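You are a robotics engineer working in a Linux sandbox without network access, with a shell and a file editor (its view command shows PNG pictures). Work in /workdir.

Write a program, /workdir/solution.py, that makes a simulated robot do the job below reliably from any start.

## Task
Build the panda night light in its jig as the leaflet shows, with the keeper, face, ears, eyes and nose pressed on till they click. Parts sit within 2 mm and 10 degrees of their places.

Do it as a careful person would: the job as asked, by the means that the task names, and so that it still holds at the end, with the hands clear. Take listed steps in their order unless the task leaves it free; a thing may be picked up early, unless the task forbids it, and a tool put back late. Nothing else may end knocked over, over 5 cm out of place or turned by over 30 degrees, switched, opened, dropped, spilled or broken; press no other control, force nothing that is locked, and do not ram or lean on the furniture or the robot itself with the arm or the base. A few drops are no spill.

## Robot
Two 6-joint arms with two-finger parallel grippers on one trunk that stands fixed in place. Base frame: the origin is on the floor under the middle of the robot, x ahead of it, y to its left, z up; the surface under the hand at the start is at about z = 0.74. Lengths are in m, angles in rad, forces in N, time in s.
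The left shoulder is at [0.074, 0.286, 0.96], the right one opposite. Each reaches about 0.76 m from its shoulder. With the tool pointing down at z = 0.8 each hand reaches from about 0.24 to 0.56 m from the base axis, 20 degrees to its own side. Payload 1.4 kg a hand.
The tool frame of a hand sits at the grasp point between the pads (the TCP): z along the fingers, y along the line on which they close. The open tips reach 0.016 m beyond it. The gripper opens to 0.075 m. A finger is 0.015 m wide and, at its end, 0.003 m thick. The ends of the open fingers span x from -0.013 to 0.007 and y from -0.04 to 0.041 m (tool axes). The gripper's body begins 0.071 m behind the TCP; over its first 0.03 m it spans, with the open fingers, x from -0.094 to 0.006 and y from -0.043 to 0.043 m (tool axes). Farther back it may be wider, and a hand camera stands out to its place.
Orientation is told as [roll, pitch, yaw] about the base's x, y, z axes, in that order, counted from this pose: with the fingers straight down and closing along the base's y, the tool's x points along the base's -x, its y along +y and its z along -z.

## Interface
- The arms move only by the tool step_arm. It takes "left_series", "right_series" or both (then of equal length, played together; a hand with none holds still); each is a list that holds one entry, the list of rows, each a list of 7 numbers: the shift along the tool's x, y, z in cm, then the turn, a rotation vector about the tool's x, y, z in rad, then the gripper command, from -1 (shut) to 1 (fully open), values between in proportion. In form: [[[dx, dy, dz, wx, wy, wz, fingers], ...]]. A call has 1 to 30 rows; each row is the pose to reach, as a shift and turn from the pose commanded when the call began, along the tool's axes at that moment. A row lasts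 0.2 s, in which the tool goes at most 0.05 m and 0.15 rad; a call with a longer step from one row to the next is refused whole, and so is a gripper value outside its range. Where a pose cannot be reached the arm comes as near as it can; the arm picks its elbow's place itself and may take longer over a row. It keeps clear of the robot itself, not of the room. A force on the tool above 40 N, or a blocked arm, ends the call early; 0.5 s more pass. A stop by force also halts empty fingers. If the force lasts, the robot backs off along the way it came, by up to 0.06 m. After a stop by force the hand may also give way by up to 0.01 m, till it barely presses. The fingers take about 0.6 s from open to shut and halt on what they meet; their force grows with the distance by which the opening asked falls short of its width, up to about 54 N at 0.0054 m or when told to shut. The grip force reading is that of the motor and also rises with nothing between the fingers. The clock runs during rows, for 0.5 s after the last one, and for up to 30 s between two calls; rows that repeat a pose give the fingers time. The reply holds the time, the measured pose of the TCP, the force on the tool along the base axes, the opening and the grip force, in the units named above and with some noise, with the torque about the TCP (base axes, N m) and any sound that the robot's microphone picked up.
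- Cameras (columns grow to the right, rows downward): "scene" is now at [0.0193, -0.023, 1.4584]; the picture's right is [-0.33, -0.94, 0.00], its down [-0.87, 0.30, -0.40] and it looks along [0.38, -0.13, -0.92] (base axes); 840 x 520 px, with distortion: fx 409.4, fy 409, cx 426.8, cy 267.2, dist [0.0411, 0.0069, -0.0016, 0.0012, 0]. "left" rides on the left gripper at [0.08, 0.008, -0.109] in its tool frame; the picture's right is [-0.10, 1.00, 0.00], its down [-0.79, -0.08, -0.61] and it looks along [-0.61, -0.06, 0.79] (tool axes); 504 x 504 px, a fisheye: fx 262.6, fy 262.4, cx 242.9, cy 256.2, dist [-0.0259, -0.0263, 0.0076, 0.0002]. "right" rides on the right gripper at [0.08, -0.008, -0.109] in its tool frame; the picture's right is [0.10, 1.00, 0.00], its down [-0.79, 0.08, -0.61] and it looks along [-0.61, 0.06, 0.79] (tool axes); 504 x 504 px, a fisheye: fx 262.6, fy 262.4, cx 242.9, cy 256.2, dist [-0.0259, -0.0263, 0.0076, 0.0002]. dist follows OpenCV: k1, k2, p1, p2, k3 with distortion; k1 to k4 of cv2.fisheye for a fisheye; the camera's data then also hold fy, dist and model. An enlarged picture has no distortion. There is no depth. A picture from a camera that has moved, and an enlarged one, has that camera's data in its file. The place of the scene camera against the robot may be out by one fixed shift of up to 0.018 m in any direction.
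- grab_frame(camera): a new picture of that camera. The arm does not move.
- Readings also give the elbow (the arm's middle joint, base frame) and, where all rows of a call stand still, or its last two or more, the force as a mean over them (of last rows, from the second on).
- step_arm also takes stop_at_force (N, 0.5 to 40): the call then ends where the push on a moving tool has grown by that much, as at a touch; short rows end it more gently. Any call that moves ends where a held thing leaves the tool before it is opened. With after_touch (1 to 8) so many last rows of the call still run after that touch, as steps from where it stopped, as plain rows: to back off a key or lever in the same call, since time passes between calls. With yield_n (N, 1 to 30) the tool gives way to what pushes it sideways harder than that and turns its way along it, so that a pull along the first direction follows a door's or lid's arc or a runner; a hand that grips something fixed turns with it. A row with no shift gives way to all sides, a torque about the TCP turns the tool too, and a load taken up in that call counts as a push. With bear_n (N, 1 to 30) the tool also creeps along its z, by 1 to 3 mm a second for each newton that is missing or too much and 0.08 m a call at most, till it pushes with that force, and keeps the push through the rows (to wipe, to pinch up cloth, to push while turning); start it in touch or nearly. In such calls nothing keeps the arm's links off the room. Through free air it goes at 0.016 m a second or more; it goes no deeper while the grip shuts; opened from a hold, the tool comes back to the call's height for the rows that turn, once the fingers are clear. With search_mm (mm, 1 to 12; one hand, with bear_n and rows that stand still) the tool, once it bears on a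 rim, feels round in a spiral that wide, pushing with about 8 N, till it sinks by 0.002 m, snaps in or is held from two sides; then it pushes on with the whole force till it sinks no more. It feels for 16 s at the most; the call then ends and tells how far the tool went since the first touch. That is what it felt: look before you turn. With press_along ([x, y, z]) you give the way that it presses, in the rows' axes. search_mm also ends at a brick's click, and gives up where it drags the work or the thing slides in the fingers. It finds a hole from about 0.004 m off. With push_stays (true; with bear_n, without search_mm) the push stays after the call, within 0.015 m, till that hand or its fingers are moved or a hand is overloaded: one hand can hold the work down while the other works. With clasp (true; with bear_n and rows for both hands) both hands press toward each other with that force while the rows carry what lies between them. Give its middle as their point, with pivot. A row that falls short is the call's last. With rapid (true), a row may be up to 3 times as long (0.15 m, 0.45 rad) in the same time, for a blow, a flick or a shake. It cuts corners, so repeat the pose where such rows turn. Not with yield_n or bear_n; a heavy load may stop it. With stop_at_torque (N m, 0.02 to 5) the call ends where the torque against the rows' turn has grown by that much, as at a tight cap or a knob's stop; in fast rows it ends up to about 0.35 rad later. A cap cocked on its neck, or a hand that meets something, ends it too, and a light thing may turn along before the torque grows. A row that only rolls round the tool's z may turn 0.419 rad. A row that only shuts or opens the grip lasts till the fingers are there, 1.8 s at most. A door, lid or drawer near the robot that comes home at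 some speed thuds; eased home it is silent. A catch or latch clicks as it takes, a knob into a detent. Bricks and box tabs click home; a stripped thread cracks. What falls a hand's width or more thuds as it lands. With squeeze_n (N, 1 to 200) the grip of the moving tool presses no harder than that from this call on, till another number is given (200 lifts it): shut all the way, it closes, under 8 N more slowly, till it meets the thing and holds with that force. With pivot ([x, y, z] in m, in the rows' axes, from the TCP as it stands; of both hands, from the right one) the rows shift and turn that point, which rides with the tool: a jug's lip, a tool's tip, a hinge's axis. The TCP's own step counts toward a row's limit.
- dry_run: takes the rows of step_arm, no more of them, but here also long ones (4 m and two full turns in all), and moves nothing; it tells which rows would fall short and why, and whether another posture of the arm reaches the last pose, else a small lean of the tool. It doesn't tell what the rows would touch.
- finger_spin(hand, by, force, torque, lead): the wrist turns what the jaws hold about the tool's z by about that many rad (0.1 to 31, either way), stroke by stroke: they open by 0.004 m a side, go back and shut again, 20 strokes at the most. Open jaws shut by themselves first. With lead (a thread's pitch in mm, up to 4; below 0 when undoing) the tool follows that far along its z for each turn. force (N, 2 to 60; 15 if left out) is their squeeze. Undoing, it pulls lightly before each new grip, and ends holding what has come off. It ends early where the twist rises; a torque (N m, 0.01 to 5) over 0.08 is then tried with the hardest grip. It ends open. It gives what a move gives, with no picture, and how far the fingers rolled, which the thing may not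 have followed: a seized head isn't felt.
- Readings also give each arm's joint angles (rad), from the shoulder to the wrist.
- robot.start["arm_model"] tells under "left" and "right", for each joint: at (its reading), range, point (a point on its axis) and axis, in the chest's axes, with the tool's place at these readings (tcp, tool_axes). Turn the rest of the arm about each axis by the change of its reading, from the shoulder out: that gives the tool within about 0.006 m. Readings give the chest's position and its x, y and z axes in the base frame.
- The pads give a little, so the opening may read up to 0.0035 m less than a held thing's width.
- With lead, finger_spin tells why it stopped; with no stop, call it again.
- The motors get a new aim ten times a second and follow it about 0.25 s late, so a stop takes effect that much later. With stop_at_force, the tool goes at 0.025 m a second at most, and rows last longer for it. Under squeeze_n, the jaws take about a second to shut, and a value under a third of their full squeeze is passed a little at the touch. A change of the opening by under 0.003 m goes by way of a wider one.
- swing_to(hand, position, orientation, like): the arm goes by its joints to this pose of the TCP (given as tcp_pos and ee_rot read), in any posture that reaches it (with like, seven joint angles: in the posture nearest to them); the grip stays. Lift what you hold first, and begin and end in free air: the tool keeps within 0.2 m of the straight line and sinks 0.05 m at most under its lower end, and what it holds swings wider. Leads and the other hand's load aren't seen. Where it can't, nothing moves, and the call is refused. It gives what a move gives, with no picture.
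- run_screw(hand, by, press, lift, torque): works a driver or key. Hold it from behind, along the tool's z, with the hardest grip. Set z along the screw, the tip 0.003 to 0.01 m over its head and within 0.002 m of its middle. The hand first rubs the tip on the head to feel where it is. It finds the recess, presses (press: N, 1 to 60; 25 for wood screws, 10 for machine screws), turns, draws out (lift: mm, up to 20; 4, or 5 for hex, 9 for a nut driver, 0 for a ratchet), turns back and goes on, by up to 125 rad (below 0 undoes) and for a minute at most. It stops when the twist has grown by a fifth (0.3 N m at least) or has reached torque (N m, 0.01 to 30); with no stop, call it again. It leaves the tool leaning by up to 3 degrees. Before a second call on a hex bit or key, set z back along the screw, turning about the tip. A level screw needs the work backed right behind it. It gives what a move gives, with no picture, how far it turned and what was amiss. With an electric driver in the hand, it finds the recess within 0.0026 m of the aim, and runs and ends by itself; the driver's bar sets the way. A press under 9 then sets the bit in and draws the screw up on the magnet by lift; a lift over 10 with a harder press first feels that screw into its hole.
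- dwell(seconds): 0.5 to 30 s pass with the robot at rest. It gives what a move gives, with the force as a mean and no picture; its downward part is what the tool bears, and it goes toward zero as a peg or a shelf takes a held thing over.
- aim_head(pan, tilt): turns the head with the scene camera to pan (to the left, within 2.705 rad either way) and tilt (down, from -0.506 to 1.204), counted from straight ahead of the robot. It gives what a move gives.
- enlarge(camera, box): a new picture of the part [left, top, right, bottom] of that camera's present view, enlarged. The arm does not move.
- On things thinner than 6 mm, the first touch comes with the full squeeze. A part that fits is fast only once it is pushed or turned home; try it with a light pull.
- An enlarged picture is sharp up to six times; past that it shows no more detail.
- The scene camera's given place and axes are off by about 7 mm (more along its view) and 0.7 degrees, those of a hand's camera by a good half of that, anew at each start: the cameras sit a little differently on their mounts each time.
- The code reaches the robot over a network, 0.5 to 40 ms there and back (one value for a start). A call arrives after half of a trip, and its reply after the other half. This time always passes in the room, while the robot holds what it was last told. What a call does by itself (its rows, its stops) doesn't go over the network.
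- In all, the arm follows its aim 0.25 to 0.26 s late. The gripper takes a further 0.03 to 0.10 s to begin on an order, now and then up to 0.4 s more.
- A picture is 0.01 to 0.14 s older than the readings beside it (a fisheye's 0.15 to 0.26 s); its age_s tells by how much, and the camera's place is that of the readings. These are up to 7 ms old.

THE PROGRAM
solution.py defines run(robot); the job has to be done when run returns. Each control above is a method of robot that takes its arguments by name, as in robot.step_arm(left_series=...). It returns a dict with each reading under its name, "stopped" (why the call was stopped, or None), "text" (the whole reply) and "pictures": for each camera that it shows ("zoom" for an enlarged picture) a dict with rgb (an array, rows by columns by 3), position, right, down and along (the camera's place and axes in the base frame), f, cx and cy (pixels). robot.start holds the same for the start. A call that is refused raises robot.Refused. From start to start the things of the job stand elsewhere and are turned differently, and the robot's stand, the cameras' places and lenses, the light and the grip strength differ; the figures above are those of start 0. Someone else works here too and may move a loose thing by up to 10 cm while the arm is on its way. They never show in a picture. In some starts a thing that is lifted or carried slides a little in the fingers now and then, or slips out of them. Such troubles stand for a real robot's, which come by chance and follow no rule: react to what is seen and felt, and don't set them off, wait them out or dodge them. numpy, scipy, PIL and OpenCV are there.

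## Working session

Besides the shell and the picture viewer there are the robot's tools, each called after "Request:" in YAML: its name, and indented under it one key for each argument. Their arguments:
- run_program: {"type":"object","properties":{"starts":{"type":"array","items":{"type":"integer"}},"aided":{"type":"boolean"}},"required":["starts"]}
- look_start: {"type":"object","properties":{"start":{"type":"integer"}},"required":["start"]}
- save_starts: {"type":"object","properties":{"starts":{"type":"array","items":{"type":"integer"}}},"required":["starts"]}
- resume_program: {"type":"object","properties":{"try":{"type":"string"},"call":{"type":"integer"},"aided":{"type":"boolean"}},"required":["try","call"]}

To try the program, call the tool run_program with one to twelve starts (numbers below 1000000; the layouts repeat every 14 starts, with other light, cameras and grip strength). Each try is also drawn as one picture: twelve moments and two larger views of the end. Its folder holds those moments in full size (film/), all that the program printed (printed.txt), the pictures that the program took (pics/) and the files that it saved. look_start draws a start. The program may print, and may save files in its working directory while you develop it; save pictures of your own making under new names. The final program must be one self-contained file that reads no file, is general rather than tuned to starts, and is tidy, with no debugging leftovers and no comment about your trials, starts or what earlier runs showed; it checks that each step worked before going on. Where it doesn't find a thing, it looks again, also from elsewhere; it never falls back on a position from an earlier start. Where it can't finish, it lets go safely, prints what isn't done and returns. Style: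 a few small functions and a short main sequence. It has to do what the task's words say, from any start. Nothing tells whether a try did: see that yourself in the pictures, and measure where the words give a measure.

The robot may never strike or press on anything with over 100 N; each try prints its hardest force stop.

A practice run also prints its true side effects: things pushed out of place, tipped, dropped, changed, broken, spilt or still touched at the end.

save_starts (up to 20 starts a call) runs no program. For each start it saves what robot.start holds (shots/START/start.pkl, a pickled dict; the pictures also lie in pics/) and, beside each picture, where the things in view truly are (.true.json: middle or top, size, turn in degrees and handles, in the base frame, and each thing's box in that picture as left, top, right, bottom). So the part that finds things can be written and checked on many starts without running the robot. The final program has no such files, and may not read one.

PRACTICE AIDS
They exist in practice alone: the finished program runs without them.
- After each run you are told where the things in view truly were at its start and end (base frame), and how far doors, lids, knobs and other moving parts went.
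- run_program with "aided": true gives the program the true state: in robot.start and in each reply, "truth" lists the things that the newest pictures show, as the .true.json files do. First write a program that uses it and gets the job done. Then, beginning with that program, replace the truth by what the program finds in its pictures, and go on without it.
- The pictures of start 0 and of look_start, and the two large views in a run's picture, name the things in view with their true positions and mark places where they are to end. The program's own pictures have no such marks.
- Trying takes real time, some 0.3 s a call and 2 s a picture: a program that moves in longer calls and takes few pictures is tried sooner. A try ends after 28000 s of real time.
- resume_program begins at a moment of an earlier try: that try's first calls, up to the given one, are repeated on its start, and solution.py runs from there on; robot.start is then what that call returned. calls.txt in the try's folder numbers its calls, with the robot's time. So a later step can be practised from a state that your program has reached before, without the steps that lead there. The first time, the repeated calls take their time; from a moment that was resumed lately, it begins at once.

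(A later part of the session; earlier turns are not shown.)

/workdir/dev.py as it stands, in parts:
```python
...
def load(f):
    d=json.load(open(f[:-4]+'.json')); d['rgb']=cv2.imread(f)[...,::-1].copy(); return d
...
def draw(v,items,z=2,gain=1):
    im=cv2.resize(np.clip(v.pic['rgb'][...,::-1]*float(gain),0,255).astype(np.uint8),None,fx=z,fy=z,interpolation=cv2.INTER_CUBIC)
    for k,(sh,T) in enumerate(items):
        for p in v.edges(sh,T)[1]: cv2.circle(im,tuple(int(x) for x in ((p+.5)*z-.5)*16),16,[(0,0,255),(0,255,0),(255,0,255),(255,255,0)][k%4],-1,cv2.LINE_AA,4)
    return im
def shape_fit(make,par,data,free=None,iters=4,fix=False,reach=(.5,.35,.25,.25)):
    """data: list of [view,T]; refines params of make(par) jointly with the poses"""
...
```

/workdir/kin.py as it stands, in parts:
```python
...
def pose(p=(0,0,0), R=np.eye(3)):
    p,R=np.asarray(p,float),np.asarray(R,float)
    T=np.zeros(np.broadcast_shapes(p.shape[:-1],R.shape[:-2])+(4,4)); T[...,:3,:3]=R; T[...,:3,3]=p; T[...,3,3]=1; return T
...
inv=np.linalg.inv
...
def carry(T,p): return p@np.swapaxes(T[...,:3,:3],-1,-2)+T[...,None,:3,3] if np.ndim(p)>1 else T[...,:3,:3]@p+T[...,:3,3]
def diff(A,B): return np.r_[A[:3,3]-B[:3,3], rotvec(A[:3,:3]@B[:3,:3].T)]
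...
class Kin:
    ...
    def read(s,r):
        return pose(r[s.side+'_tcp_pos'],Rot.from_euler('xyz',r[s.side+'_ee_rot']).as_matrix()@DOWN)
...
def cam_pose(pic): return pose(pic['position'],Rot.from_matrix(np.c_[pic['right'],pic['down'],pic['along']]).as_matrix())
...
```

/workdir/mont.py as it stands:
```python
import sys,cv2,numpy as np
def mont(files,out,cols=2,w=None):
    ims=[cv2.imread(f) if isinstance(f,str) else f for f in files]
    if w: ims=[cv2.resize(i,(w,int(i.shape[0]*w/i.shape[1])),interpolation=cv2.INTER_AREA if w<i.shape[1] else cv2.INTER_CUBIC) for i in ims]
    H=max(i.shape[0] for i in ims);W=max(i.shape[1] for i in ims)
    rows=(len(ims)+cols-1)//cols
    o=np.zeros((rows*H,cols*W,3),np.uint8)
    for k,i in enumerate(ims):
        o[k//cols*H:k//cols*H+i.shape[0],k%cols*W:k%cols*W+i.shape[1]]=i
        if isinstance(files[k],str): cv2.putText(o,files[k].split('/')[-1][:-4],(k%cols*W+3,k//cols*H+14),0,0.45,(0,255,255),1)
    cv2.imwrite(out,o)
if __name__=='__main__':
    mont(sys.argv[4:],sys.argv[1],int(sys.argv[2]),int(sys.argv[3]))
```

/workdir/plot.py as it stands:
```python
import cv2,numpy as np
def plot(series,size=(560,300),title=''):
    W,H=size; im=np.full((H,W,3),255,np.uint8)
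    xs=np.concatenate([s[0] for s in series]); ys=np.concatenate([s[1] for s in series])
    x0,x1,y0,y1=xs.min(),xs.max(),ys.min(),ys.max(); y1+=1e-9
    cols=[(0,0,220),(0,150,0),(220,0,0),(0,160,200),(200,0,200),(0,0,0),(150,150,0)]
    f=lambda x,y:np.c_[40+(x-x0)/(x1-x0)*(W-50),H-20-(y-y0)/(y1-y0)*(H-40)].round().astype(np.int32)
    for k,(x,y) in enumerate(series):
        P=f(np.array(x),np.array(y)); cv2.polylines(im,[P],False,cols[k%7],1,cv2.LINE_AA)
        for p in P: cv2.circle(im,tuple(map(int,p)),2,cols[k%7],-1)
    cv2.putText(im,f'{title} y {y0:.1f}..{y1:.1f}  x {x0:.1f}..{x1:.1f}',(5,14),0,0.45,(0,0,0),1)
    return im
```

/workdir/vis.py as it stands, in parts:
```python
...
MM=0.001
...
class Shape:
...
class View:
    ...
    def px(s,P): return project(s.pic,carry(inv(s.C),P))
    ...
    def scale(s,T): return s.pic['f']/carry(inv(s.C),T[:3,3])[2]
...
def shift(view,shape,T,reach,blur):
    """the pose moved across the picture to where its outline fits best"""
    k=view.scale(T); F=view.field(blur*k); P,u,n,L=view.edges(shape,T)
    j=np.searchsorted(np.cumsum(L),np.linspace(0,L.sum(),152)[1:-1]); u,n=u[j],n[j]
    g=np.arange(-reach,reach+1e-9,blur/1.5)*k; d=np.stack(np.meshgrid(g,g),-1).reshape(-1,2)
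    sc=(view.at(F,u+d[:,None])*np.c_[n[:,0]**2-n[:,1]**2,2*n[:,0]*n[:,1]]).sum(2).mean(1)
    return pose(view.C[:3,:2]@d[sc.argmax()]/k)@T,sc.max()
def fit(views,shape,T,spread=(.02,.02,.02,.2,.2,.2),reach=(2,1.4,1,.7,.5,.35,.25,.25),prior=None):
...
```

```bash
cd /workdir && cat exp.py t2.py t5.py tab.py && python3 tab.py 0 && ls pics start0/pics shots/0 shots/0/pics
```

```text
def main(robot):
    A={s:Arm(robot,s) for s in('left','right')}
    home={'left':pose([0.25,0.35,1.0],DOWN),'right':pose([0.25,-0.35,1.0],DOWN)}
    for s in A: A[s].swing(home[s])
    robot.aim_head(pan=0,tilt=0.98)
    r=robot.grab_frame(camera='scene'); LOG.append(('scene',None,r))
    sc=r['pictures']['scene']
    things={}
    for t in robot.start['truth']+r['truth']: things[(t['name'],tuple(np.round(t['centre'],2)))]=t
    def zoom(cam,pic,C,Xw,rad,tag,t=None):
        P=carry(inv(C),Xw); u=project(pic,P); h=rad/np.linalg.norm(P)*pic['f']
        r=robot.enlarge(camera=cam,box=[int(u[0]-h),int(u[1]-h),int(u[0]+h),int(u[1]+h)]); LOG.append((tag,cam,r,t)); return r
    parts=[t for t in things.values() if any(w in t['name'] for w in('panda','keeper','mains','circuit'))]
    names=set()
    for t in parts:
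        key=(t['name'],t['tilt'])
        if key in names: continue
        names.add(key); Xw=np.array(t['centre']); side='left' if Xw[1]>-0.02 else 'right'; a=A[side]
        pic=robot.start['pictures'][side]; M=inv(a.read(robot.start))@cam_pose(pic); sg=1 if side=='left' else -1
        o=A['left' if side=='right' else 'right']
        if np.linalg.norm(o.cmd[:3,3]-home[o.side][:3,3])>.01: o.go(pose([0,0,0.06])@o.cmd); o.go(home[o.side])
        def view(Xw,yaw,pitch,roll,d,off):
            R=rot(Z*yaw)@rot(-Y*pitch)@rot(X*roll)@DOWN; Rc=R@M[:3,:3]
            return pose(Xw-Rc@np.array([0,-off,1.])*d-R@M[:3,3],R)
        for yaw,pitch,d in [(0,0.1,.2),(-.2,.6,.21),(-1.6,.5,.21),(.7,0,.2)]:
            T=view(Xw,yaw*sg,pitch,0,d,0.0 if pitch<.55 else -0.1)
            if T[2,3]<0.835: T=view(Xw,yaw*sg,pitch,0,d+(0.835-T[2,3])/np.cos(.65+pitch),0.0 if pitch<.55 else -0.1)
            if a.ik(T)[1]<0.03 or T[2,3]<.83: continue
            a.go(T,3); zoom(side,pic,a.read(a.r)@M,Xw,max(t['size'])/2+.022,'part',t)
    if len(robot.start['truth']) and any(t['tilt']==180 and 'nose' in t['name'] for t in parts):
        for s in A: A[s].go(pose([0,0,0.06])@A[s].cmd); A[s].go(home[s])
        for side,a in A.items():
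            pic=robot.start['pictures'][side]; M=inv(a.read(robot.start))@cam_pose(pic); sg=1 if side=='left' else -1
            a.go(pose([.42,.02*sg,.9],DOWN))
            for g in(1,.5,0,-.5,-.8,-1):
                a.grip=g; a.play([a.cmd]*4); zoom(side,pic,a.read(a.r)@M,carry(a.read(a.r),Z*.005),.028+.012*(g+1),'finger',slim(a.r))
            a.grip=-.3; a.go(home[side])
        a=A['left']; Cs=cam_pose(sc); p=np.array([.33,.0,1.02]); v=unit(p-Cs[:3,3]); z=unit(-Y+v*(v@Y))
        for y in(v,-v,np.cross(v,z),-np.cross(v,z)):
            T=pose(p,np.c_[np.cross(y,z),y,z])
            if a.ik(T)[1]<.03: print('no',y); continue
            a.go(T,3); zoom('scene',sc,Cs,carry(T,-Z*.04),.12,'hand',slim(a.r)); zoom('scene',sc,Cs,carry(T,-Z*.02),.05,'hand',slim(a.r))
from dev import *
def make(p):
    m=[oval(p['ai'],p['bi'],p['z'],power=p['pwi'],n=96)]
    for s in(1,-1):
        m+=[disc(p['hr'],p['hz'],p['hx'],s*p['hy']),rect(p['sa'],p['sb'],p['sz'],p['sx'],s*p['sy'])]
    so=[block(p['ja'],p['jb'],p['jz0'],0,p['jx'],p['jy'])]+[np.r_[lathe((p['tr'],p['tz']),(p['tr'],p['hz']),x=p['hx'],y=s*p['hy']),lathe((6,p['tz']),(6,p['hz']),x=19,y=s*23)] for s in(1,-1)]
    so+=[np.r_[oval(p['a']-2,p['b']-2,0,power=p['pw'],n=96),oval(p['a'],p['b'],2,power=p['pw'],n=96),oval(p['a'],p['b'],p['z'],power=p['pw'],n=96)]]
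    so+=[block(p['ka'],p['kb'],0,p['kz'],p['jx']+s*p['kx'],p['jy']) for s in(1,-1)]+[block(p['la'],p['lb'],0,p['kz'],p['jx'],p['jy']+s*p['ly']) for s in(1,-1)]
    return Shape(so,m)
par=dict(a=30,b=38,z=14,pw=2.5,ai=27.4,bi=35.4,pwi=2.5,hr=3.2,hz=14,hx=33,hy=34.5,sa=3.4,sb=1,sz=2.5,sx=0,sy=6.3,ja=42,jb=52,jz0=-20,jx=0,jy=0,tr=8,tz=8,ka=6,kb=17,kz=6,kx=36.5,la=15,lb=6,ly=44.5)
if __name__=='__main__':
    data=pickle.load(open('shell_data.pkl','rb'))
    sub=[d for d in data if d[6]>.55 and d[3]!='scene'][::2]
    par=shape_fit(make,par,sub,[k for k in par if k not in('hy','sx')],iters=4)
    sh=make(par)
    for d in data:
        T,sc=shift(d[0],sh,d[5],.025,.002); d[1],d[6],H=fit([d[0]],sh,T,reach=(3,3,2,2,1.4,1,.7,.5,.35,.25))
    print(np.array([d[6] for d in data]))
    pickle.dump(data,open('shell_data.pkl','wb'));pickle.dump(par,open('shell_par.pkl','wb'))
    cv2.imwrite('m.png',np.hstack([draw(data[i][0],[(sh,data[i][1])],1.6) for i in(7,4)]))
from dev import *
import sys
def button(p): return Shape([lathe((p['r'],0),(p['r'],p['h']-p['cz']),(p['r']-p['cr'],p['h'])),lathe((p['pr'],0),(p['pr'],-p['pl']+p['pcz']),(p['pr']-p['pcr'],-p['pl']))],[disc(p['r']-p['cr'],p['h']+.01)]+([disc(p['w'],p['h']+p['wz']),disc(p['w2'],p['h']+p['wz'])] if 'w' in p else []),step=.5*MM)
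def keeper(p): return Shape([block(p['a'],p['b'],0,p['h'])],[rect(p['ia'],p['ib'],0)[::-1]],step=.5*MM)
def pcb(p): return Shape([np.r_[oval(p['a'],p['b'],0,power=p['pw']),oval(p['a'],p['b'],p['t'],power=p['pw'])],lathe((p['r'],p['t']),(p['r'],p['h']-p['c']),(p['r']-p['c'],p['h']))],[disc(p['hr'],p['t'],0,s*p['hy']) for s in(1,-1)])
def face(p): return Shape([np.vstack([oval(p['a']-i,p['b']-i,z,power=p['pw'],n=64) for i,z in((0,0),(0,p['z1']),(p['i2'],p['z2']),(p['i3'],p['h']))])],[disc(p['hr'],p['h'],p['ex'],s*p['ey']) for s in(1,-1)]+[disc(p['hr'],p['h'],p['nx'])]+[disc(p['cr'],p['h']+p['cz'],p['cx'],s*p['cy']) for s in(1,-1)]+[rect(p['ma'],p['mb'],p['h']+p['cz'],p['mx'])])
def blades(p): return Shape([block(p['ha'],p['hb'],-p['hh'],0,0,p['hy'])]+[np.r_[block(p['a'],p['b'],p['z'],p['z']+p['h']-p['c'],0,y),rect(p['a']-p['c'],p['b']-p['c'],p['z']+p['h'],0,y)] for y in(p['y'],-p['y'])],step=.5*MM)
B=dict(cz=2,cr=2,pr=2.7,pl=6,pcz=1,pcr=.8)
M={'panda ear':(button,dict(B,r=11,h=11),2.5,['r']),'panda eye':(button,dict(B,r=8,h=8,w=3.5,w2=1.6,wz=.1),1,['r']),'panda nose':(button,dict(B,r=6,h=8),1,['r']),
 'keeper':(keeper,dict(a=8.5,b=13,h=12,ia=5.5,ib=10),6,['b']),'circuit':(pcb,dict(a=21.5,b=30,pw=2.4,t=1.6,r=6,h=11.6,c=1.2,hr=2.2,hy=22),6,['hy']),
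 'panda face':(face,dict(a=30,b=38,pw=2.37,z1=11,i2=1.2,z2=14.3,i3=4,h=16,hr=3,ex=6,ey=13.5,nx=-9,cr=3.8,cz=.1,cx=-8,cy=23,ma=.5,mb=5,mx=-17),8,['b']),
 'mains':(blades,dict(ha=11,hb=31,hh=19,hy=0,a=5,b=3,z=0,h=9,c=.6,y=19),4.5,['y','hy'])}
if __name__=='__main__':
  LL={st:pickle.load(open(f'runs/011_start{st}/log.pkl','rb'))[1] for st in(0,1,3)}
  ims=[]
  for name in sys.argv[1:]:
    make,par,zc,fixed=M[name]; sh=make(par); data=[]
    for st,L in LL.items():
        for l in L:
            if l[0]!='part' or name not in l[3]['name']: continue
            t=l[3]; p=l[2]['pictures']['zoom']; v=View(p,cam_pose(p)); c=np.array(t['centre'])
            if name=='mains': c=c+[0,-.019,.0095]
            Rs=[rot(Z*np.radians(t['yaw']+90))@rot(X*np.radians(t['tilt']))] if t['tilt'] in(0,180) else [rot(Z*np.radians(t['yaw']+90))@rot(Y*s*np.radians(t['tilt'])) for s in(1,-1)]
            best=None
            for R in Rs:
                T=pose(c,R)@pose(-Z*zc*MM)
                if len(v.edges(sh,T)[0])<30: continue
                T,sc=shift(v,sh,T,.02,.001); T,g,H=fit([v],sh,T,spread=(.01,)*3+(.05,)*3,reach=(2,2,1.4,1,.7,.5,.35,.25))
                if best is None or g>best[0]: best=(g,T)
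            if best and best[0]>.3: data.append([v,best[1]])
    par=shape_fit(make,par,data,[k for k in par if k not in fixed],iters=6,reach=(.5,.3)); sh=make(par)
    for d in data:
        T,g,H=fit([d[0]],sh,d[1],reach=(.5,.3,.25)); u=d[0].px(T[:3,3]); r=int(sh.radius*d[0].scale(T)*2.6)
        im=cv2.getRectSubPix(draw(d[0],[(sh,T)],2,1.4),(2*r,2*r),tuple(u*2)); im=cv2.resize(im,(330,330),interpolation=cv2.INTER_AREA); cv2.putText(im,f'{g:.2f}',(3,20),0,.7,(0,255,255),2); ims.append(im)
    ims=ims[:len(ims)-len(data)]+ims[len(ims)-len(data):][::max(1,len(data)//5)][:5]
  mont(ims,f'm_{name[-3:]}.png',5)
import json,sys,glob
for s in (sys.argv[1:] or range(14)):
    seen={}
    for c in ['scene','left','right']:
        for t in json.load(open(f'shots/{s}/pics/000_{c}.true.json'))['things']:
            seen[(t['name'],tuple(t['centre']))]=t
    print('---',s)
    for k,t in sorted(seen.items()):
        if any(w in k[0] for w in ['panda','night','keeper','mains','circuit']):
            print(f"{k[0]:26s}",t['centre'],t['size'],t['yaw'],t['tilt'],t['foot_top_z'],[x for x in t if x not in('name','centre','size','yaw','tilt','foot_top_z','box')])
--- 0
black panda ear            [0.179, -0.32, 0.748] [0.022, 0.022, 0.017] 116.0 180 [0.74, 0.757] []
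black panda ear            [0.384, 0.089, 0.761] [0.022, 0.022, 0.017] -133.0 0 [0.752, 0.769] []
flat mains blade           [0.345, 0.041, 0.766] [0.006, 0.01, 0.027] -90.0 0 [0.753, 0.78] []
flat mains blade           [0.345, 0.079, 0.766] [0.006, 0.01, 0.027] -90.0 0 [0.753, 0.78] []
green circuit board        [0.265, 0.075, 0.766] [0.06, 0.043, 0.012] -90.0 0 [0.76, 0.772] []
night light back shell     [0.341, -0.055, 0.783] [0.085, 0.071, 0.021] -90.0 0 [0.772, 0.793] []
night light work board     [0.3, -0.055, 0.759] [0.44, 0.2, 0.038] -90.0 0 [0.74, 0.778] []
orange pin keeper          [0.249, -0.008, 0.758] [0.026, 0.017, 0.012] -142.0 0 [0.752, 0.764] []
panda eye                  [0.23, -0.054, 0.759] [0.016, 0.016, 0.014] 138.0 0 [0.752, 0.766] []
panda eye                  [0.248, -0.108, 0.759] [0.016, 0.016, 0.014] -79.0 0 [0.752, 0.766] []
pink panda nose            [0.179, -0.052, 0.747] [0.012, 0.012, 0.014] -41.0 0 [0.74, 0.754] []
white panda face           [0.384, -0.246, 0.76] [0.076, 0.06, 0.016] -127.0 2 [0.751, 0.769] []
pics:

shots/0:
pics
start.pkl

shots/0/pics:
000_left.json
000_left.png
000_left.true.json
000_right.json
000_right.png
000_right.true.json
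000_scene.json
000_scene.png
000_scene.true.json

start0/pics:
000_left.json
000_left.png
000_right.json
000_right.png
000_scene.json
000_scene.png
```

View /workdir/start0/pics/000_scene.png

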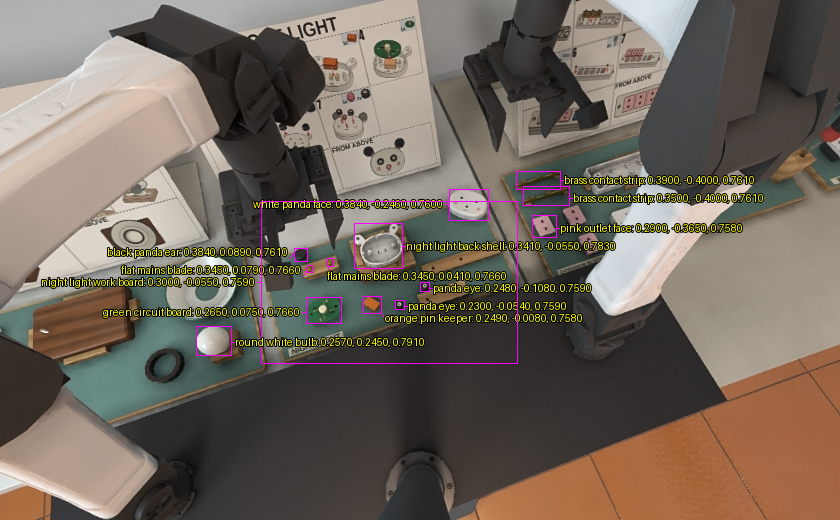

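```bash
cd /workdir && python3 - <<'E'
import json
for s in range(14):
    seen={}
    for c in ['scene','left','right']:
        for t in json.load(open(f'shots/{s}/pics/000_{c}.true.json'))['things']:
            seen[(t['name'],tuple(t['centre']))]=t
    b=[t for t in seen.values() if 'night light work' in t['name']][0]['centre']
    out=f'{s}: board {b[:2]} '
    for k,t in sorted(seen.items()):
        if any(w in k[0] for w in ['panda','keeper']):
            out+=f"| {k[0].split()[-1]} {t['centre'][0]:.3f},{t['centre'][1]:.3f} z{t['foot_top_z'][0]:.3f} y{t['yaw']:.0f} t{t['tilt']} "
    print(out)
E
ls runs/011_start1 runs/011_start1/pics | head -50; sed -n 1,12p runs/011_start1/calls.txt
```

```text
0: board [0.3, -0.055] | ear 0.179,-0.320 z0.740 y116 t180 | ear 0.384,0.089 z0.752 y-133 t0 | keeper 0.249,-0.008 z0.752 y-142 t0 | eye 0.230,-0.054 z0.752 y138 t0 | eye 0.248,-0.108 z0.752 y-79 t0 | nose 0.179,-0.052 z0.740 y-41 t0 | face 0.384,-0.246 z0.751 y-127 t2 
1: board [0.4, -0.005] | ear 0.312,-0.189 z0.752 y-39 t0 | ear 0.379,-0.140 z0.754 y-80 t0 | keeper 0.516,0.048 z0.740 y101 t90 | eye 0.480,0.134 z0.752 y-35 t0 | eye 0.510,-0.053 z0.740 y32 t0 | nose 0.277,0.010 z0.740 y-59 t180 | face 0.461,-0.187 z0.752 y165 t0 
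2: board [0.4, -0.105] | ear 0.405,-0.184 z0.752 y-81 t0 | ear 0.410,-0.284 z0.752 y95 t0 | keeper 0.290,-0.027 z0.740 y53 t28 | eye 0.281,-0.098 z0.740 y172 t0 | eye 0.450,-0.346 z0.737 y1 t90 | face 0.307,-0.288 z0.750 y103 t4 
3: board [0.35, -0.005] | ear 0.323,-0.004 z0.752 y155 t0 | ear 0.353,-0.104 z0.752 y-63 t0 | keeper 0.226,0.173 z0.740 y114 t90 | eye 0.436,-0.063 z0.752 y82 t0 | eye 0.478,0.058 z0.740 y148 t180 | nose 0.420,0.139 z0.752 y89 t0 | face 0.250,-0.187 z0.737 y-107 t20 
4: board [0.45, -0.005] | ear 0.329,0.025 z0.740 y-112 t0 | ear 0.392,0.065 z0.752 y174 t0 | keeper 0.517,0.167 z0.752 y-152 t0 | eye 0.496,-0.223 z0.751 y-179 t0 | eye 0.590,-0.075 z0.733 y-49 t45 | nose 0.572,-0.010 z0.740 y136 t0 | face 0.538,-0.161 z0.752 y-168 t0 
5: board [0.4, -0.055] | ear 0.273,-0.201 z0.740 y39 t0 | ear 0.391,0.139 z0.752 y-179 t0 | keeper 0.287,0.139 z0.740 y95 t0 | eye 0.320,-0.204 z0.752 y38 t0 | eye 0.372,0.023 z0.752 y180 t0 | nose 0.308,-0.248 z0.752 y-148 t0 | face 0.451,-0.164 z0.752 y-105 t0 
runs/011_start1:
calls.txt
film
film.png
log.pkl
pics
printed.txt
solution.py

runs/011_start1/pics:
000_left.json
000_left.png
000_right.json
000_right.png
000_scene.json
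000_scene.png
004_scene.json
004_scene.png
006_zoom.json
006_zoom.png
009_zoom.json
009_zoom.png
011_zoom.json
011_zoom.png
014_zoom.json
014_zoom.png
016_zoom.json
016_zoom.png
019_zoom.json
019_zoom.png
021_zoom.json
021_zoom.png
024_zoom.json
024_zoom.png
026_zoom.json
026_zoom.png
032_zoom.json
032_zoom.png
034_zoom.json
034_zoom.png
037_zoom.json
037_zoom.png
039_zoom.json
039_zoom.png
042_zoom.json
042_zoom.png
044_zoom.json
044_zoom.png
049_zoom.json
049_zoom.png
1 1.3 s swing_to
2 2.4 s swing_to
3 3.5 s aim_head
4 3.5 s grab_frame
5 6.1 s step_arm
6 6.1 s enlarge
7 9.9 s step_arm
8 9.9 s enlarge
9 14.7 s step_arm
10 14.7 s enlarge
11 17.0 s step_arm
12 17.0 s enlargeTraceback (most recent call last):
  File "<stdin>", line 7, in <module>
IndexError: list index out of range
```

```bash
cd /workdir && python3 - <<'E'
import json
for s in range(6,14):
    seen={}
    for c in ['scene','left','right']:
        for t in json.load(open(f'shots/{s}/pics/000_{c}.true.json'))['things']:
            seen[(t['name'],tuple(t['centre']))]=t
    b=[t['centre'] for t in seen.values() if 'night light' in t['name']]
    out=f'{s}: {b} '
    for k,t in sorted(seen.items()):
        if any(w in k[0] for w in ['panda','keeper']):
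            out+=f"| {k[0].split()[-1]} {t['centre'][0]:.3f},{t['centre'][1]:.3f} z{t['foot_top_z'][0]:.3f} y{t['yaw']:.0f} t{t['tilt']} "
    print(out)
E
cat > t6.py <<'E'
from dev import *
st,L=pickle.load(open('runs/011_start1/log.pkl','rb'))
ims=[]
for l in L:
    if l[0]=='finger':
        p=l[2]['pictures']['zoom']; ims.append(np.clip(p['rgb'][...,::-1]*1.5,0,255).astype(np.uint8)); print(l[1],l[3][l[1]+'_finger_gap'],p['f'])
mont(ims,'m.png',6)
E
python3 t6.py
```

```text
6: [] | ear 0.323,-0.274 z0.740 y97 t180 | ear 0.353,-0.008 z0.752 y174 t0 | keeper 0.513,0.041 z0.740 y-99 t0 | eye 0.308,0.063 z0.752 y-157 t0 | eye 0.520,-0.078 z0.740 y-24 t0 | nose 0.280,-0.166 z0.740 y-61 t0 | face 0.500,-0.157 z0.737 y-108 t22 
7: [] | ear 0.278,-0.236 z0.740 y-43 t0 | ear 0.350,-0.108 z0.752 y-26 t0 | keeper 0.337,-0.048 z0.752 y179 t0 | eye 0.292,0.008 z0.740 y135 t0 | eye 0.383,-0.379 z0.733 y123 t45 | nose 0.317,-0.310 z0.752 y-60 t0 | face 0.472,-0.282 z0.752 y36 t0 
8: [[0.391, -0.055, 0.783], [0.35, -0.055, 0.759]] | ear 0.239,-0.272 z0.740 y-32 t0 | ear 0.417,-0.174 z0.752 y-66 t0 | keeper 0.471,0.157 z0.740 y12 t0 | eye 0.368,-0.237 z0.752 y-60 t0 | eye 0.463,-0.060 z0.740 y-104 t0 | nose 0.416,0.139 z0.752 y-49 t0 | face 0.292,-0.022 z0.752 y-143 t0 
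9: [[0.341, -0.005, 0.783], [0.3, -0.005, 0.759]] | ear 0.338,-0.181 z0.752 y-32 t0 | ear 0.412,-0.088 z0.740 y127 t0 | keeper 0.391,0.036 z0.752 y3 t0 | eye 0.205,0.107 z0.752 y77 t0 | eye 0.364,-0.086 z0.752 y115 t0 | nose 0.282,-0.034 z0.752 y72 t0 | face 0.214,-0.183 z0.752 y84 t0 
10: [[0.441, -0.005, 0.783], [0.4, -0.005, 0.759]] | ear 0.352,-0.165 z0.746 y163 t34 | ear 0.421,-0.185 z0.752 y12 t0 | keeper 0.491,-0.096 z0.752 y74 t0 | eye 0.279,-0.128 z0.740 y-140 t0 | eye 0.499,0.037 z0.751 y-88 t0 | face 0.328,0.021 z0.752 y18 t0 
11: [[0.5, 0.045, 0.759], [0.541, 0.045, 0.783]] | ear 0.385,-0.034 z0.740 y21 t0 | ear 0.515,0.229 z0.752 y39 t0 | keeper 0.373,0.159 z0.740 y177 t0 | eye 0.382,-0.158 z0.740 y175 t0 | nose 0.546,-0.078 z0.752 y167 t0 | face 0.555,-0.146 z0.752 y33 t0 
12: [[0.5, -0.055, 0.759], [0.541, -0.055, 0.783]] | ear 0.450,-0.219 z0.752 y-109 t0 | ear 0.468,0.018 z0.752 y79 t0 | keeper 0.475,0.153 z0.752 y-122 t0 | eye 0.375,-0.190 z0.740 y-63 t0 | eye 0.482,-0.078 z0.752 y-137 t0 | face 0.559,-0.241 z0.752 y30 t0 
13: [[0.5, -0.005, 0.759], [0.541, -0.005, 0.783]] | ear 0.405,0.019 z0.752 y-131 t0 | ear 0.557,-0.266 z0.740 y151 t180 | keeper 0.662,0.130 z0.740 y-66 t0 | eye 0.492,-0.273 z0.735 y180 t45 | eye 0.625,0.029 z0.740 y78 t0 | nose 0.380,-0.024 z0.740 y50 t0 | face 0.558,-0.093 z0.752 y-165 t0 
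left 0.0748 590.4
left 0.0561 688.7
left 0.0379 813.0
left 0.0191 971.2
left 0.0082 1100.3
left 0.0 1201.3
right 0.0748 591.2
right 0.056 693.1
right 0.0378 813.7
right 0.0192 971.2
right 0.0079 1101.6
right 0.0 1202.8
```

View /workdir/m.png

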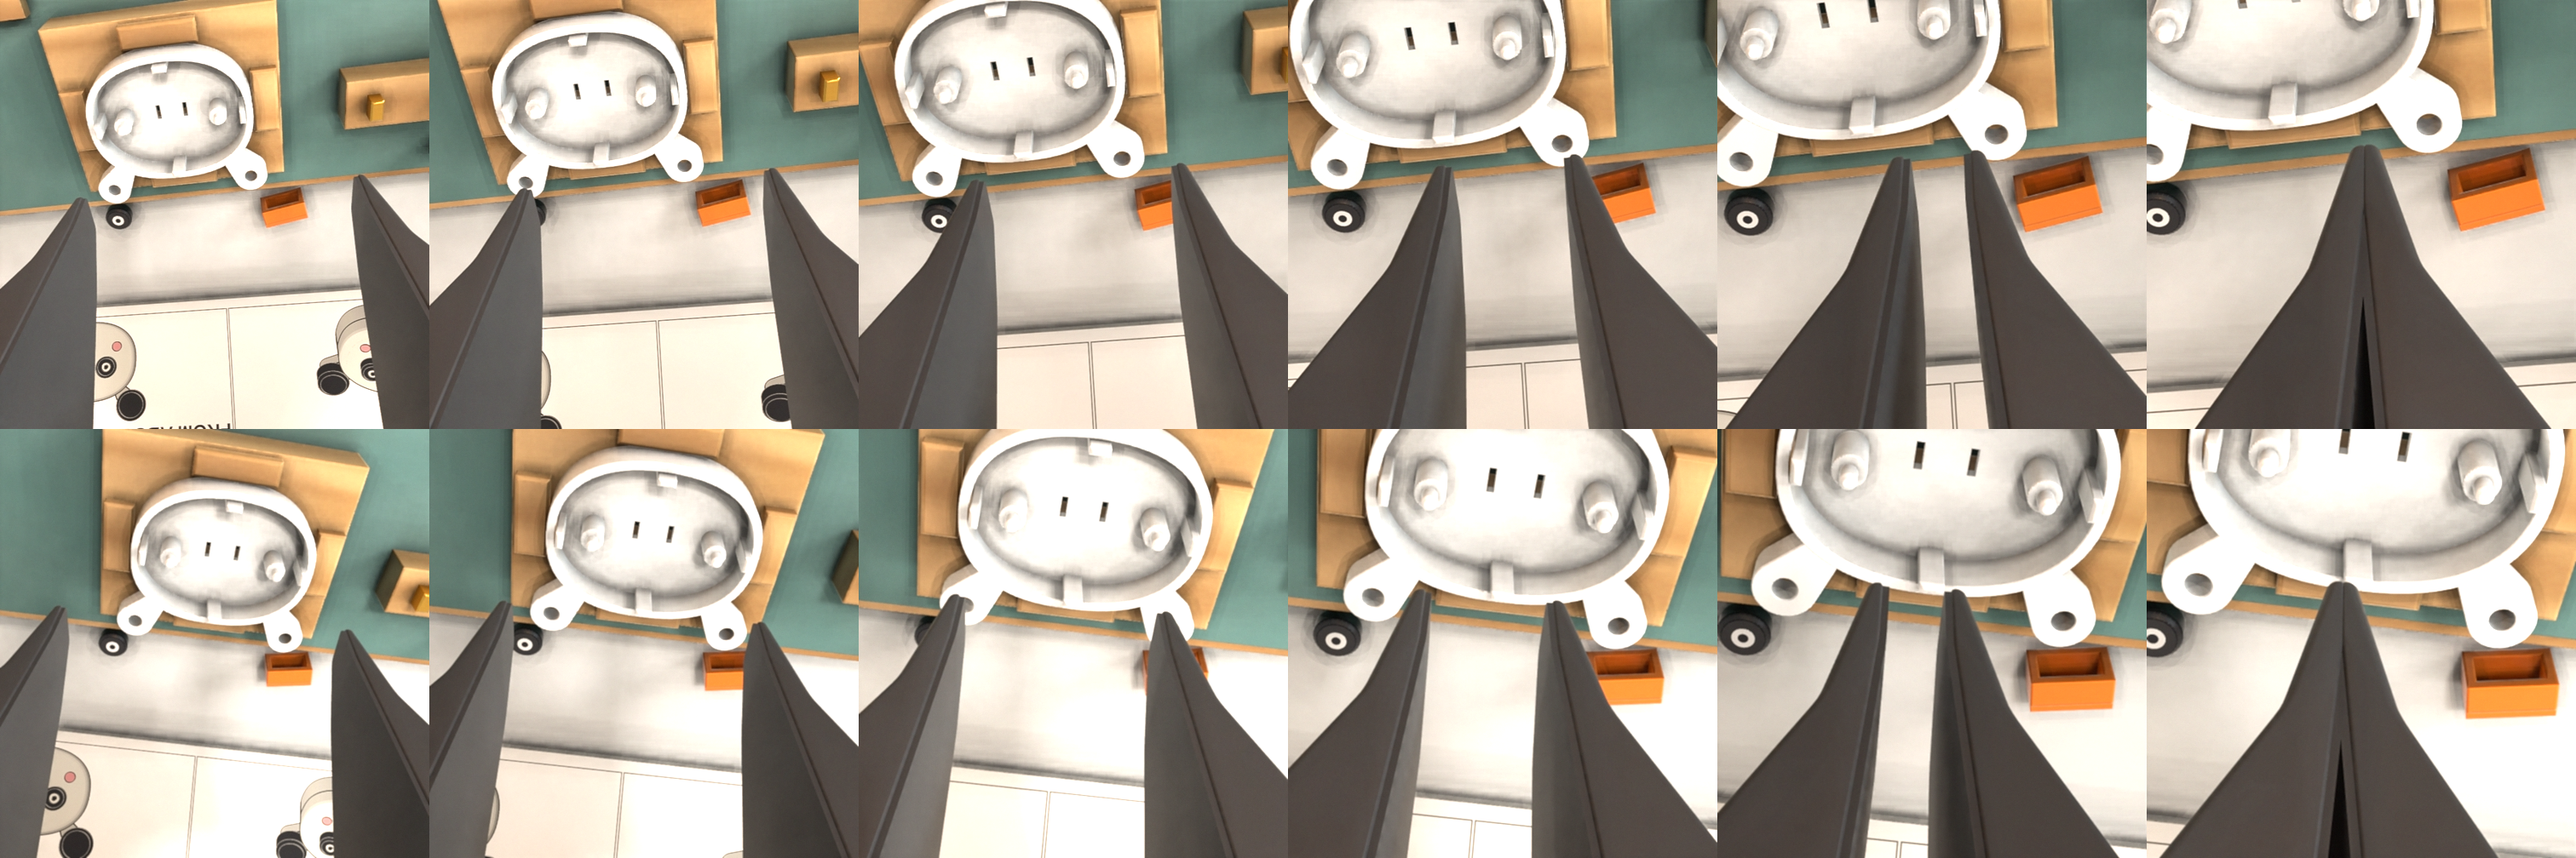

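```bash
cd /workdir && cat > t6.py <<'E'
from dev import *
st,L=pickle.load(open('runs/011_start1/log.pkl','rb'))
s0=pickle.load(open('shots/1/start.pkl','rb'))
ims=[]
def finger(p,g):
    h=np.array([[p['x0'],0,16],[p['xb0'],0,16],[p['x0'],p['t0'],16],[p['x1'],0,p['z1']],[p['x1'],p['t1'],p['z1']],[p['xb1'],0,p['z1']],[p['x2'],0,-13],[p['x2'],p['t2'],-13],[p['xb2'],0,-13]])
    return [(h+[0,g/2+p['g'],0])*[1,s,1]*MM for s in(1,-1)]
par=dict(x0=4,xb0=-5,t0=2,x1=5.5,z1=14,t1=3,xb1=-8,x2=6,t2=8,xb2=-31,g=0)
for side in('left','right'):
    K=Kin(s0,side); M=inv(K.read(s0))@cam_pose(s0['pictures'][side]); print(M[:3,3]*1e3)
    for l in L:
        if l[0]=='finger' and l[1]==side:
            p=l[2]['pictures']['zoom']; g=l[3][side+'_finger_gap']*1e3
            if not(g>70 or 15<g<25): continue
            v=View(p,M); sh=Shape(finger(par,g),step=.5*MM)
            T,sc=shift(v,sh,np.eye(4),.008,.0007); T,sc,H=fit([v],sh,T,spread=(.005,)*3+(.005,)*3)
            print(side,g,sc,diff(T,np.eye(4))*1e3)
            im=draw(v,[(sh,T)],4,1.6)
            for s in(1,-1):
                u=v.px(carry(T,np.array([5,s*g/2,8])*MM)); ims.append(cv2.getRectSubPix(im,(450,600),tuple(u*4)))
mont(ims,'m.png',4)
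E
python3 t6.py
```

```text
[  79.66    8.2  -108.52]
left 74.80000000000001 0.39980593711287865 [ 1.6   0.83 -4.25 -2.4   2.26 -0.32]
left 19.099999999999998 0.3996967893947813 [ 1.16  0.88 -3.34 -3.35  2.23  1.98]
[  79.9    -8.5  -108.51]
right 74.80000000000001 0.2749645254065946 [-1.66 -5.38 -0.33  0.78  1.55 -0.27]
right 19.2 0.4022046332751115 [ 1.99 -3.26 -6.59  2.46  2.51 -0.68]
```

View /workdir/m.png

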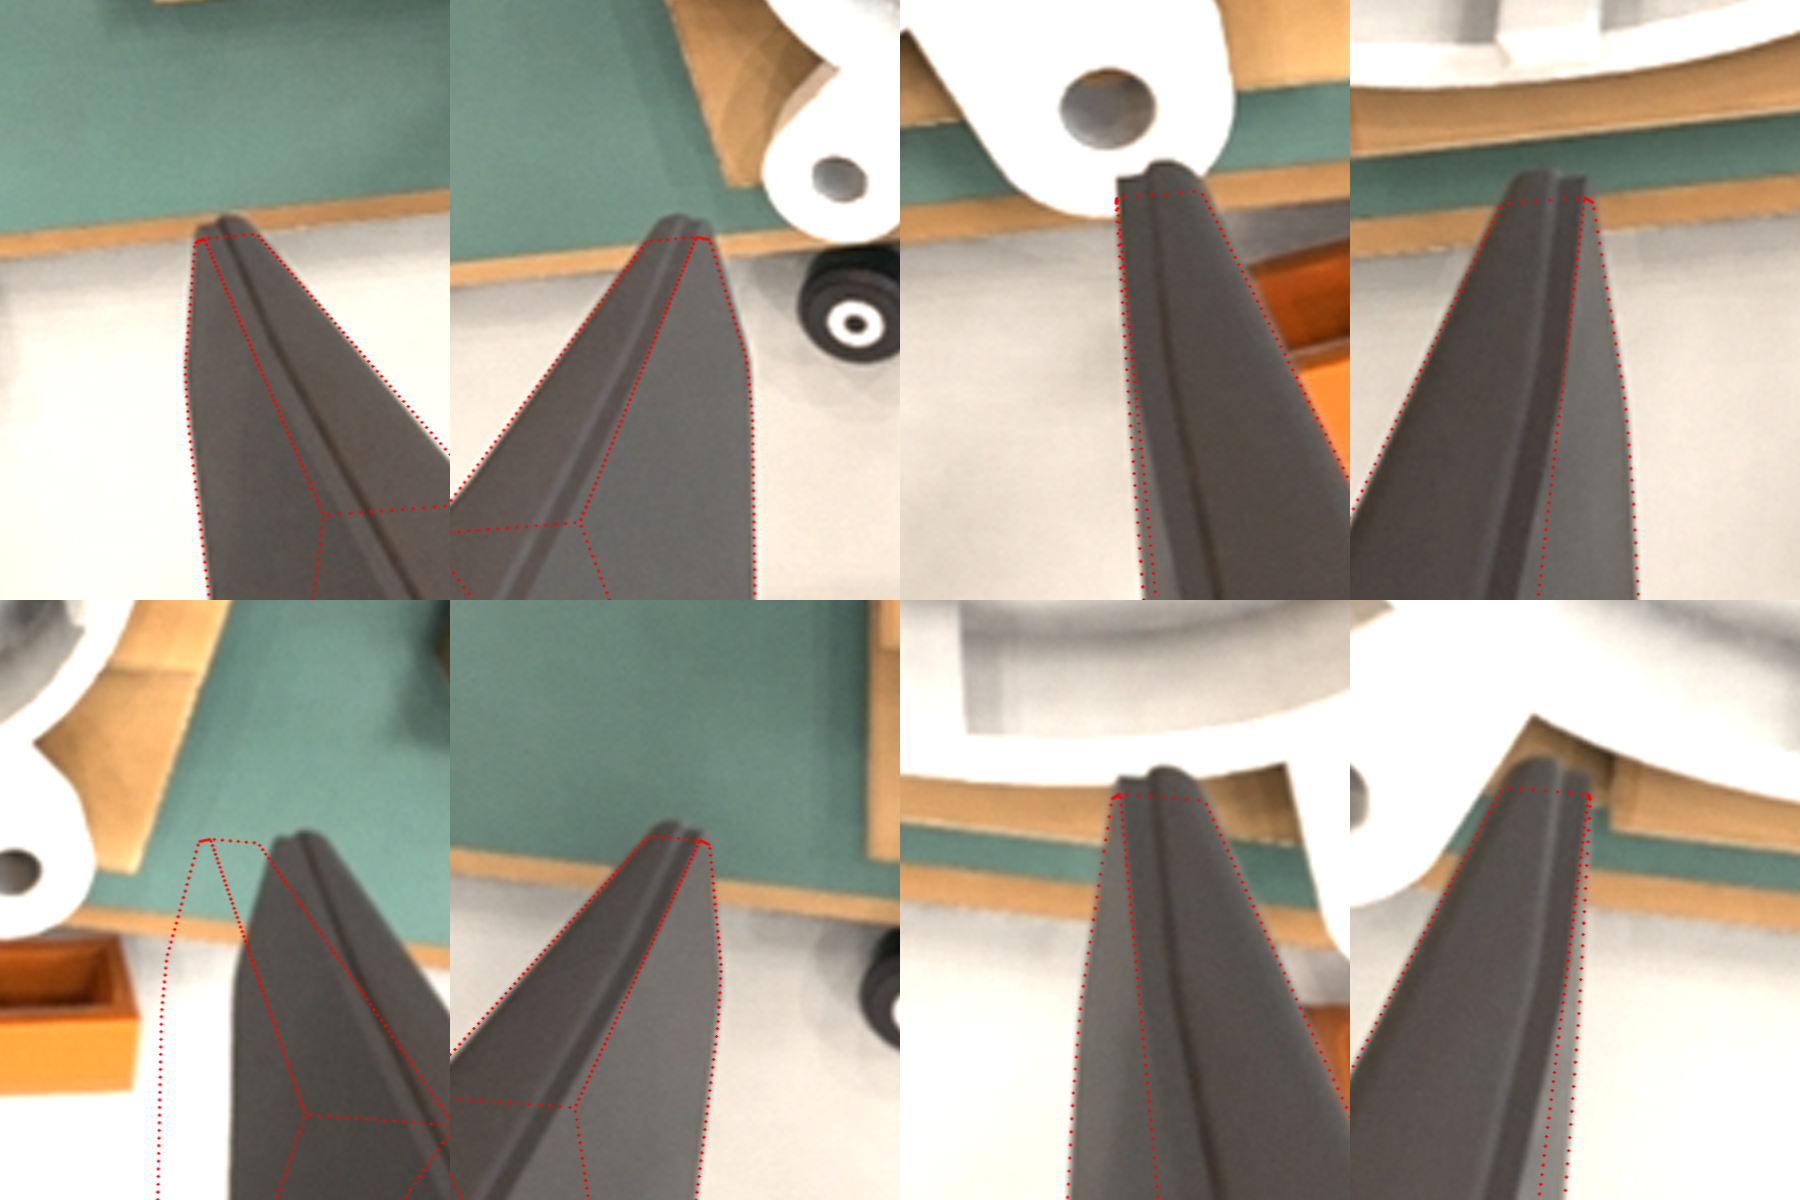

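```bash
cd /workdir && cat > t6.py <<'E'
from dev import *
from scipy.optimize import least_squares
st,L=pickle.load(open('runs/011_start1/log.pkl','rb'))
s0=pickle.load(open('shots/1/start.pkl','rb'))
data=[]
for side in('left','right'):
    K=Kin(s0,side); M=inv(K.read(s0))@cam_pose(s0['pictures'][side]); obs=[]
    for l in L:
        if l[0]=='finger' and l[1]==side:
            p=l[2]['pictures']['zoom']; g=l[3][side+'_finger_gap']*1e3
            if g<5: continue
            v=View(p,M); m=(cv2.GaussianBlur(v.img,(0,0),.7).max(2)<72).astype(np.uint8); n,lab=cv2.connectedComponents(m)
            for s in(1,-1):
                u=v.px(np.array([5,s*(g/2+2),0])*MM).astype(int); r=int(3*MM*v.scale(np.eye(4))); w=lab[u[1],max(0,u[0]-2*r):u[0]+2*r]; k=np.bincount(w[w>0]).argmax()
                ys,xs=np.nonzero(lab==k); y=ys.min(); obs.append((v,g,s,np.array([xs[ys<=y+1].mean(),y-.5])))
    f=lambda t:np.concatenate([v.px((np.array([5.2,s*(g/2+t[3]),15.3])+t[:3])*MM)-u for v,g,s,u in obs])
    r=least_squares(f,[0,0,0,1.5],loss='cauchy'); print(side,r.x,r.fun)
    for v,g,s,u in obs[::2]: data.append([v,pose(r.x[:3]*MM),g])
def finger(p,s):
    h=[]
    for i,z in enumerate((16,15,13,0,-12)):
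        h+=[[p[f'x{i}'],0,z],[p[f'x{i}'],p[f't{i}'],z],[p[f'b{i}'],0,z]]
    sh=Shape([np.array(h)*[1,s,1]*MM],step=.4*MM); sh.sharp[:]=False; k=sh.p[:,2]>-11.9*MM
    for a in('p','t','n1','n2','length','sharp','mark'): setattr(sh,a,getattr(sh,a)[k])
    return sh
par=dict(x0=4,x1=5.3,x2=5.7,x3=6.5,x4=6.5,t0=2.3,t1=2.8,t2=3.1,t3=4.9,t4=6.5,b0=-5,b1=-7.5,b2=-9.5,b3=-21,b4=-31)
class Both:
    def __init__(s,p): s.sh=[finger(p,1),finger(p,-1)]
class V2(View):
    def edges(s,b,T): return [np.concatenate(x) for x in zip(*[View.edges(s,sh,T@pose(Y*k*s.g/2*MM)) for sh,k in zip(b.sh,(1,-1))])]
for d in data: d[0].__class__=V2; d[0].g=d[2]
par=shape_fit(Both,par,data,[k for k in par if k not in('x0','b0','x3','x4','x2')],iters=8,fix=True,reach=(.5,.4))
ims=[];sh=Both(par)
for v,T,g in data:
    T2,sc,H=fit([v],sh,T,spread=(.005,)*3+(.001,)*3); print(g,sc,diff(T2,T)*1e3)
    if g>70 or 15<g<25:
        im=draw(v,[(sh,T)],4,1.6)
        for s in(1,-1):
            u=v.px(carry(T,np.array([5,s*g/2,8])*MM)); ims.append(cv2.getRectSubPix(im,(350,500),tuple(u*4)))
mont(ims,'m.png',4)
E
python3 t6.py
```

```text
left [ 1.9   1.01 -3.18  1.78] [  -0.24   -0.79    0.03    1.16    0.31   -0.42    0.08    0.4    -0.09   -0.02 -107.63   16.34   -0.05   -0.19  -66.35   15.1   229.72   19.31  137.82   27.12]
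right [ 3.27 -3.51 -7.42  1.82] [  0.88   0.3    0.47   1.08  -0.21   0.53 -20.66 -24.62  -0.16  -0.97   0.12  -0.49   0.74  -0.6   -2.7    8.91  -0.52   0.03  -0.01   0.29]
{'x1': (5.38, 0.06), 't0': (2.3, 1.0), 't1': (2.43, 0.15), 't2': (2.81, 0.05), 't3': (4.92, 0.04), 't4': (6.86, 0.05), 'b1': (-6.51, 0.48), 'b2': (-8.31, 0.23), 'b3': (-19.0, 0.19), 'b4': (-26.85, 0.26)}
74.80000000000001 0.9493324360405127 [-0.33 -0.11 -0.4  -0.36  0.06  0.3 ]
56.099999999999994 0.9561641348017009 [-0.49 -0.12  0.19 -0.3  -0.02  0.34]
37.900000000000006 0.8576004698318396 [ 0.02 -0.11 -0.19  0.17 -0.03  0.11]
19.099999999999998 0.7171751312410924 [-0.3  -0.09  0.45 -0.14 -0.04  0.36]
8.200000000000001 0.7378843965868892 [ 0.98  0.15 -1.6  -0.02 -0.06  0.2 ]
74.80000000000001 0.9351440417686965 [-0.56  0.09 -0.12 -0.08  0.04  0.04]
56.0 0.9363540600173756 [-0.58  0.15  0.32 -0.08 -0.01  0.03]
37.8 0.8398178187335141 [ 0.08  0.11 -0.27 -0.21  0.01 -0.06]
19.2 0.7339587880895523 [-0.69  0.21  1.55 -0.23 -0.08 -0.15]
7.9 0.8283094036639184 [ 2.16 -0.03 -3.38 -0.04 -0.1  -0.09]
```

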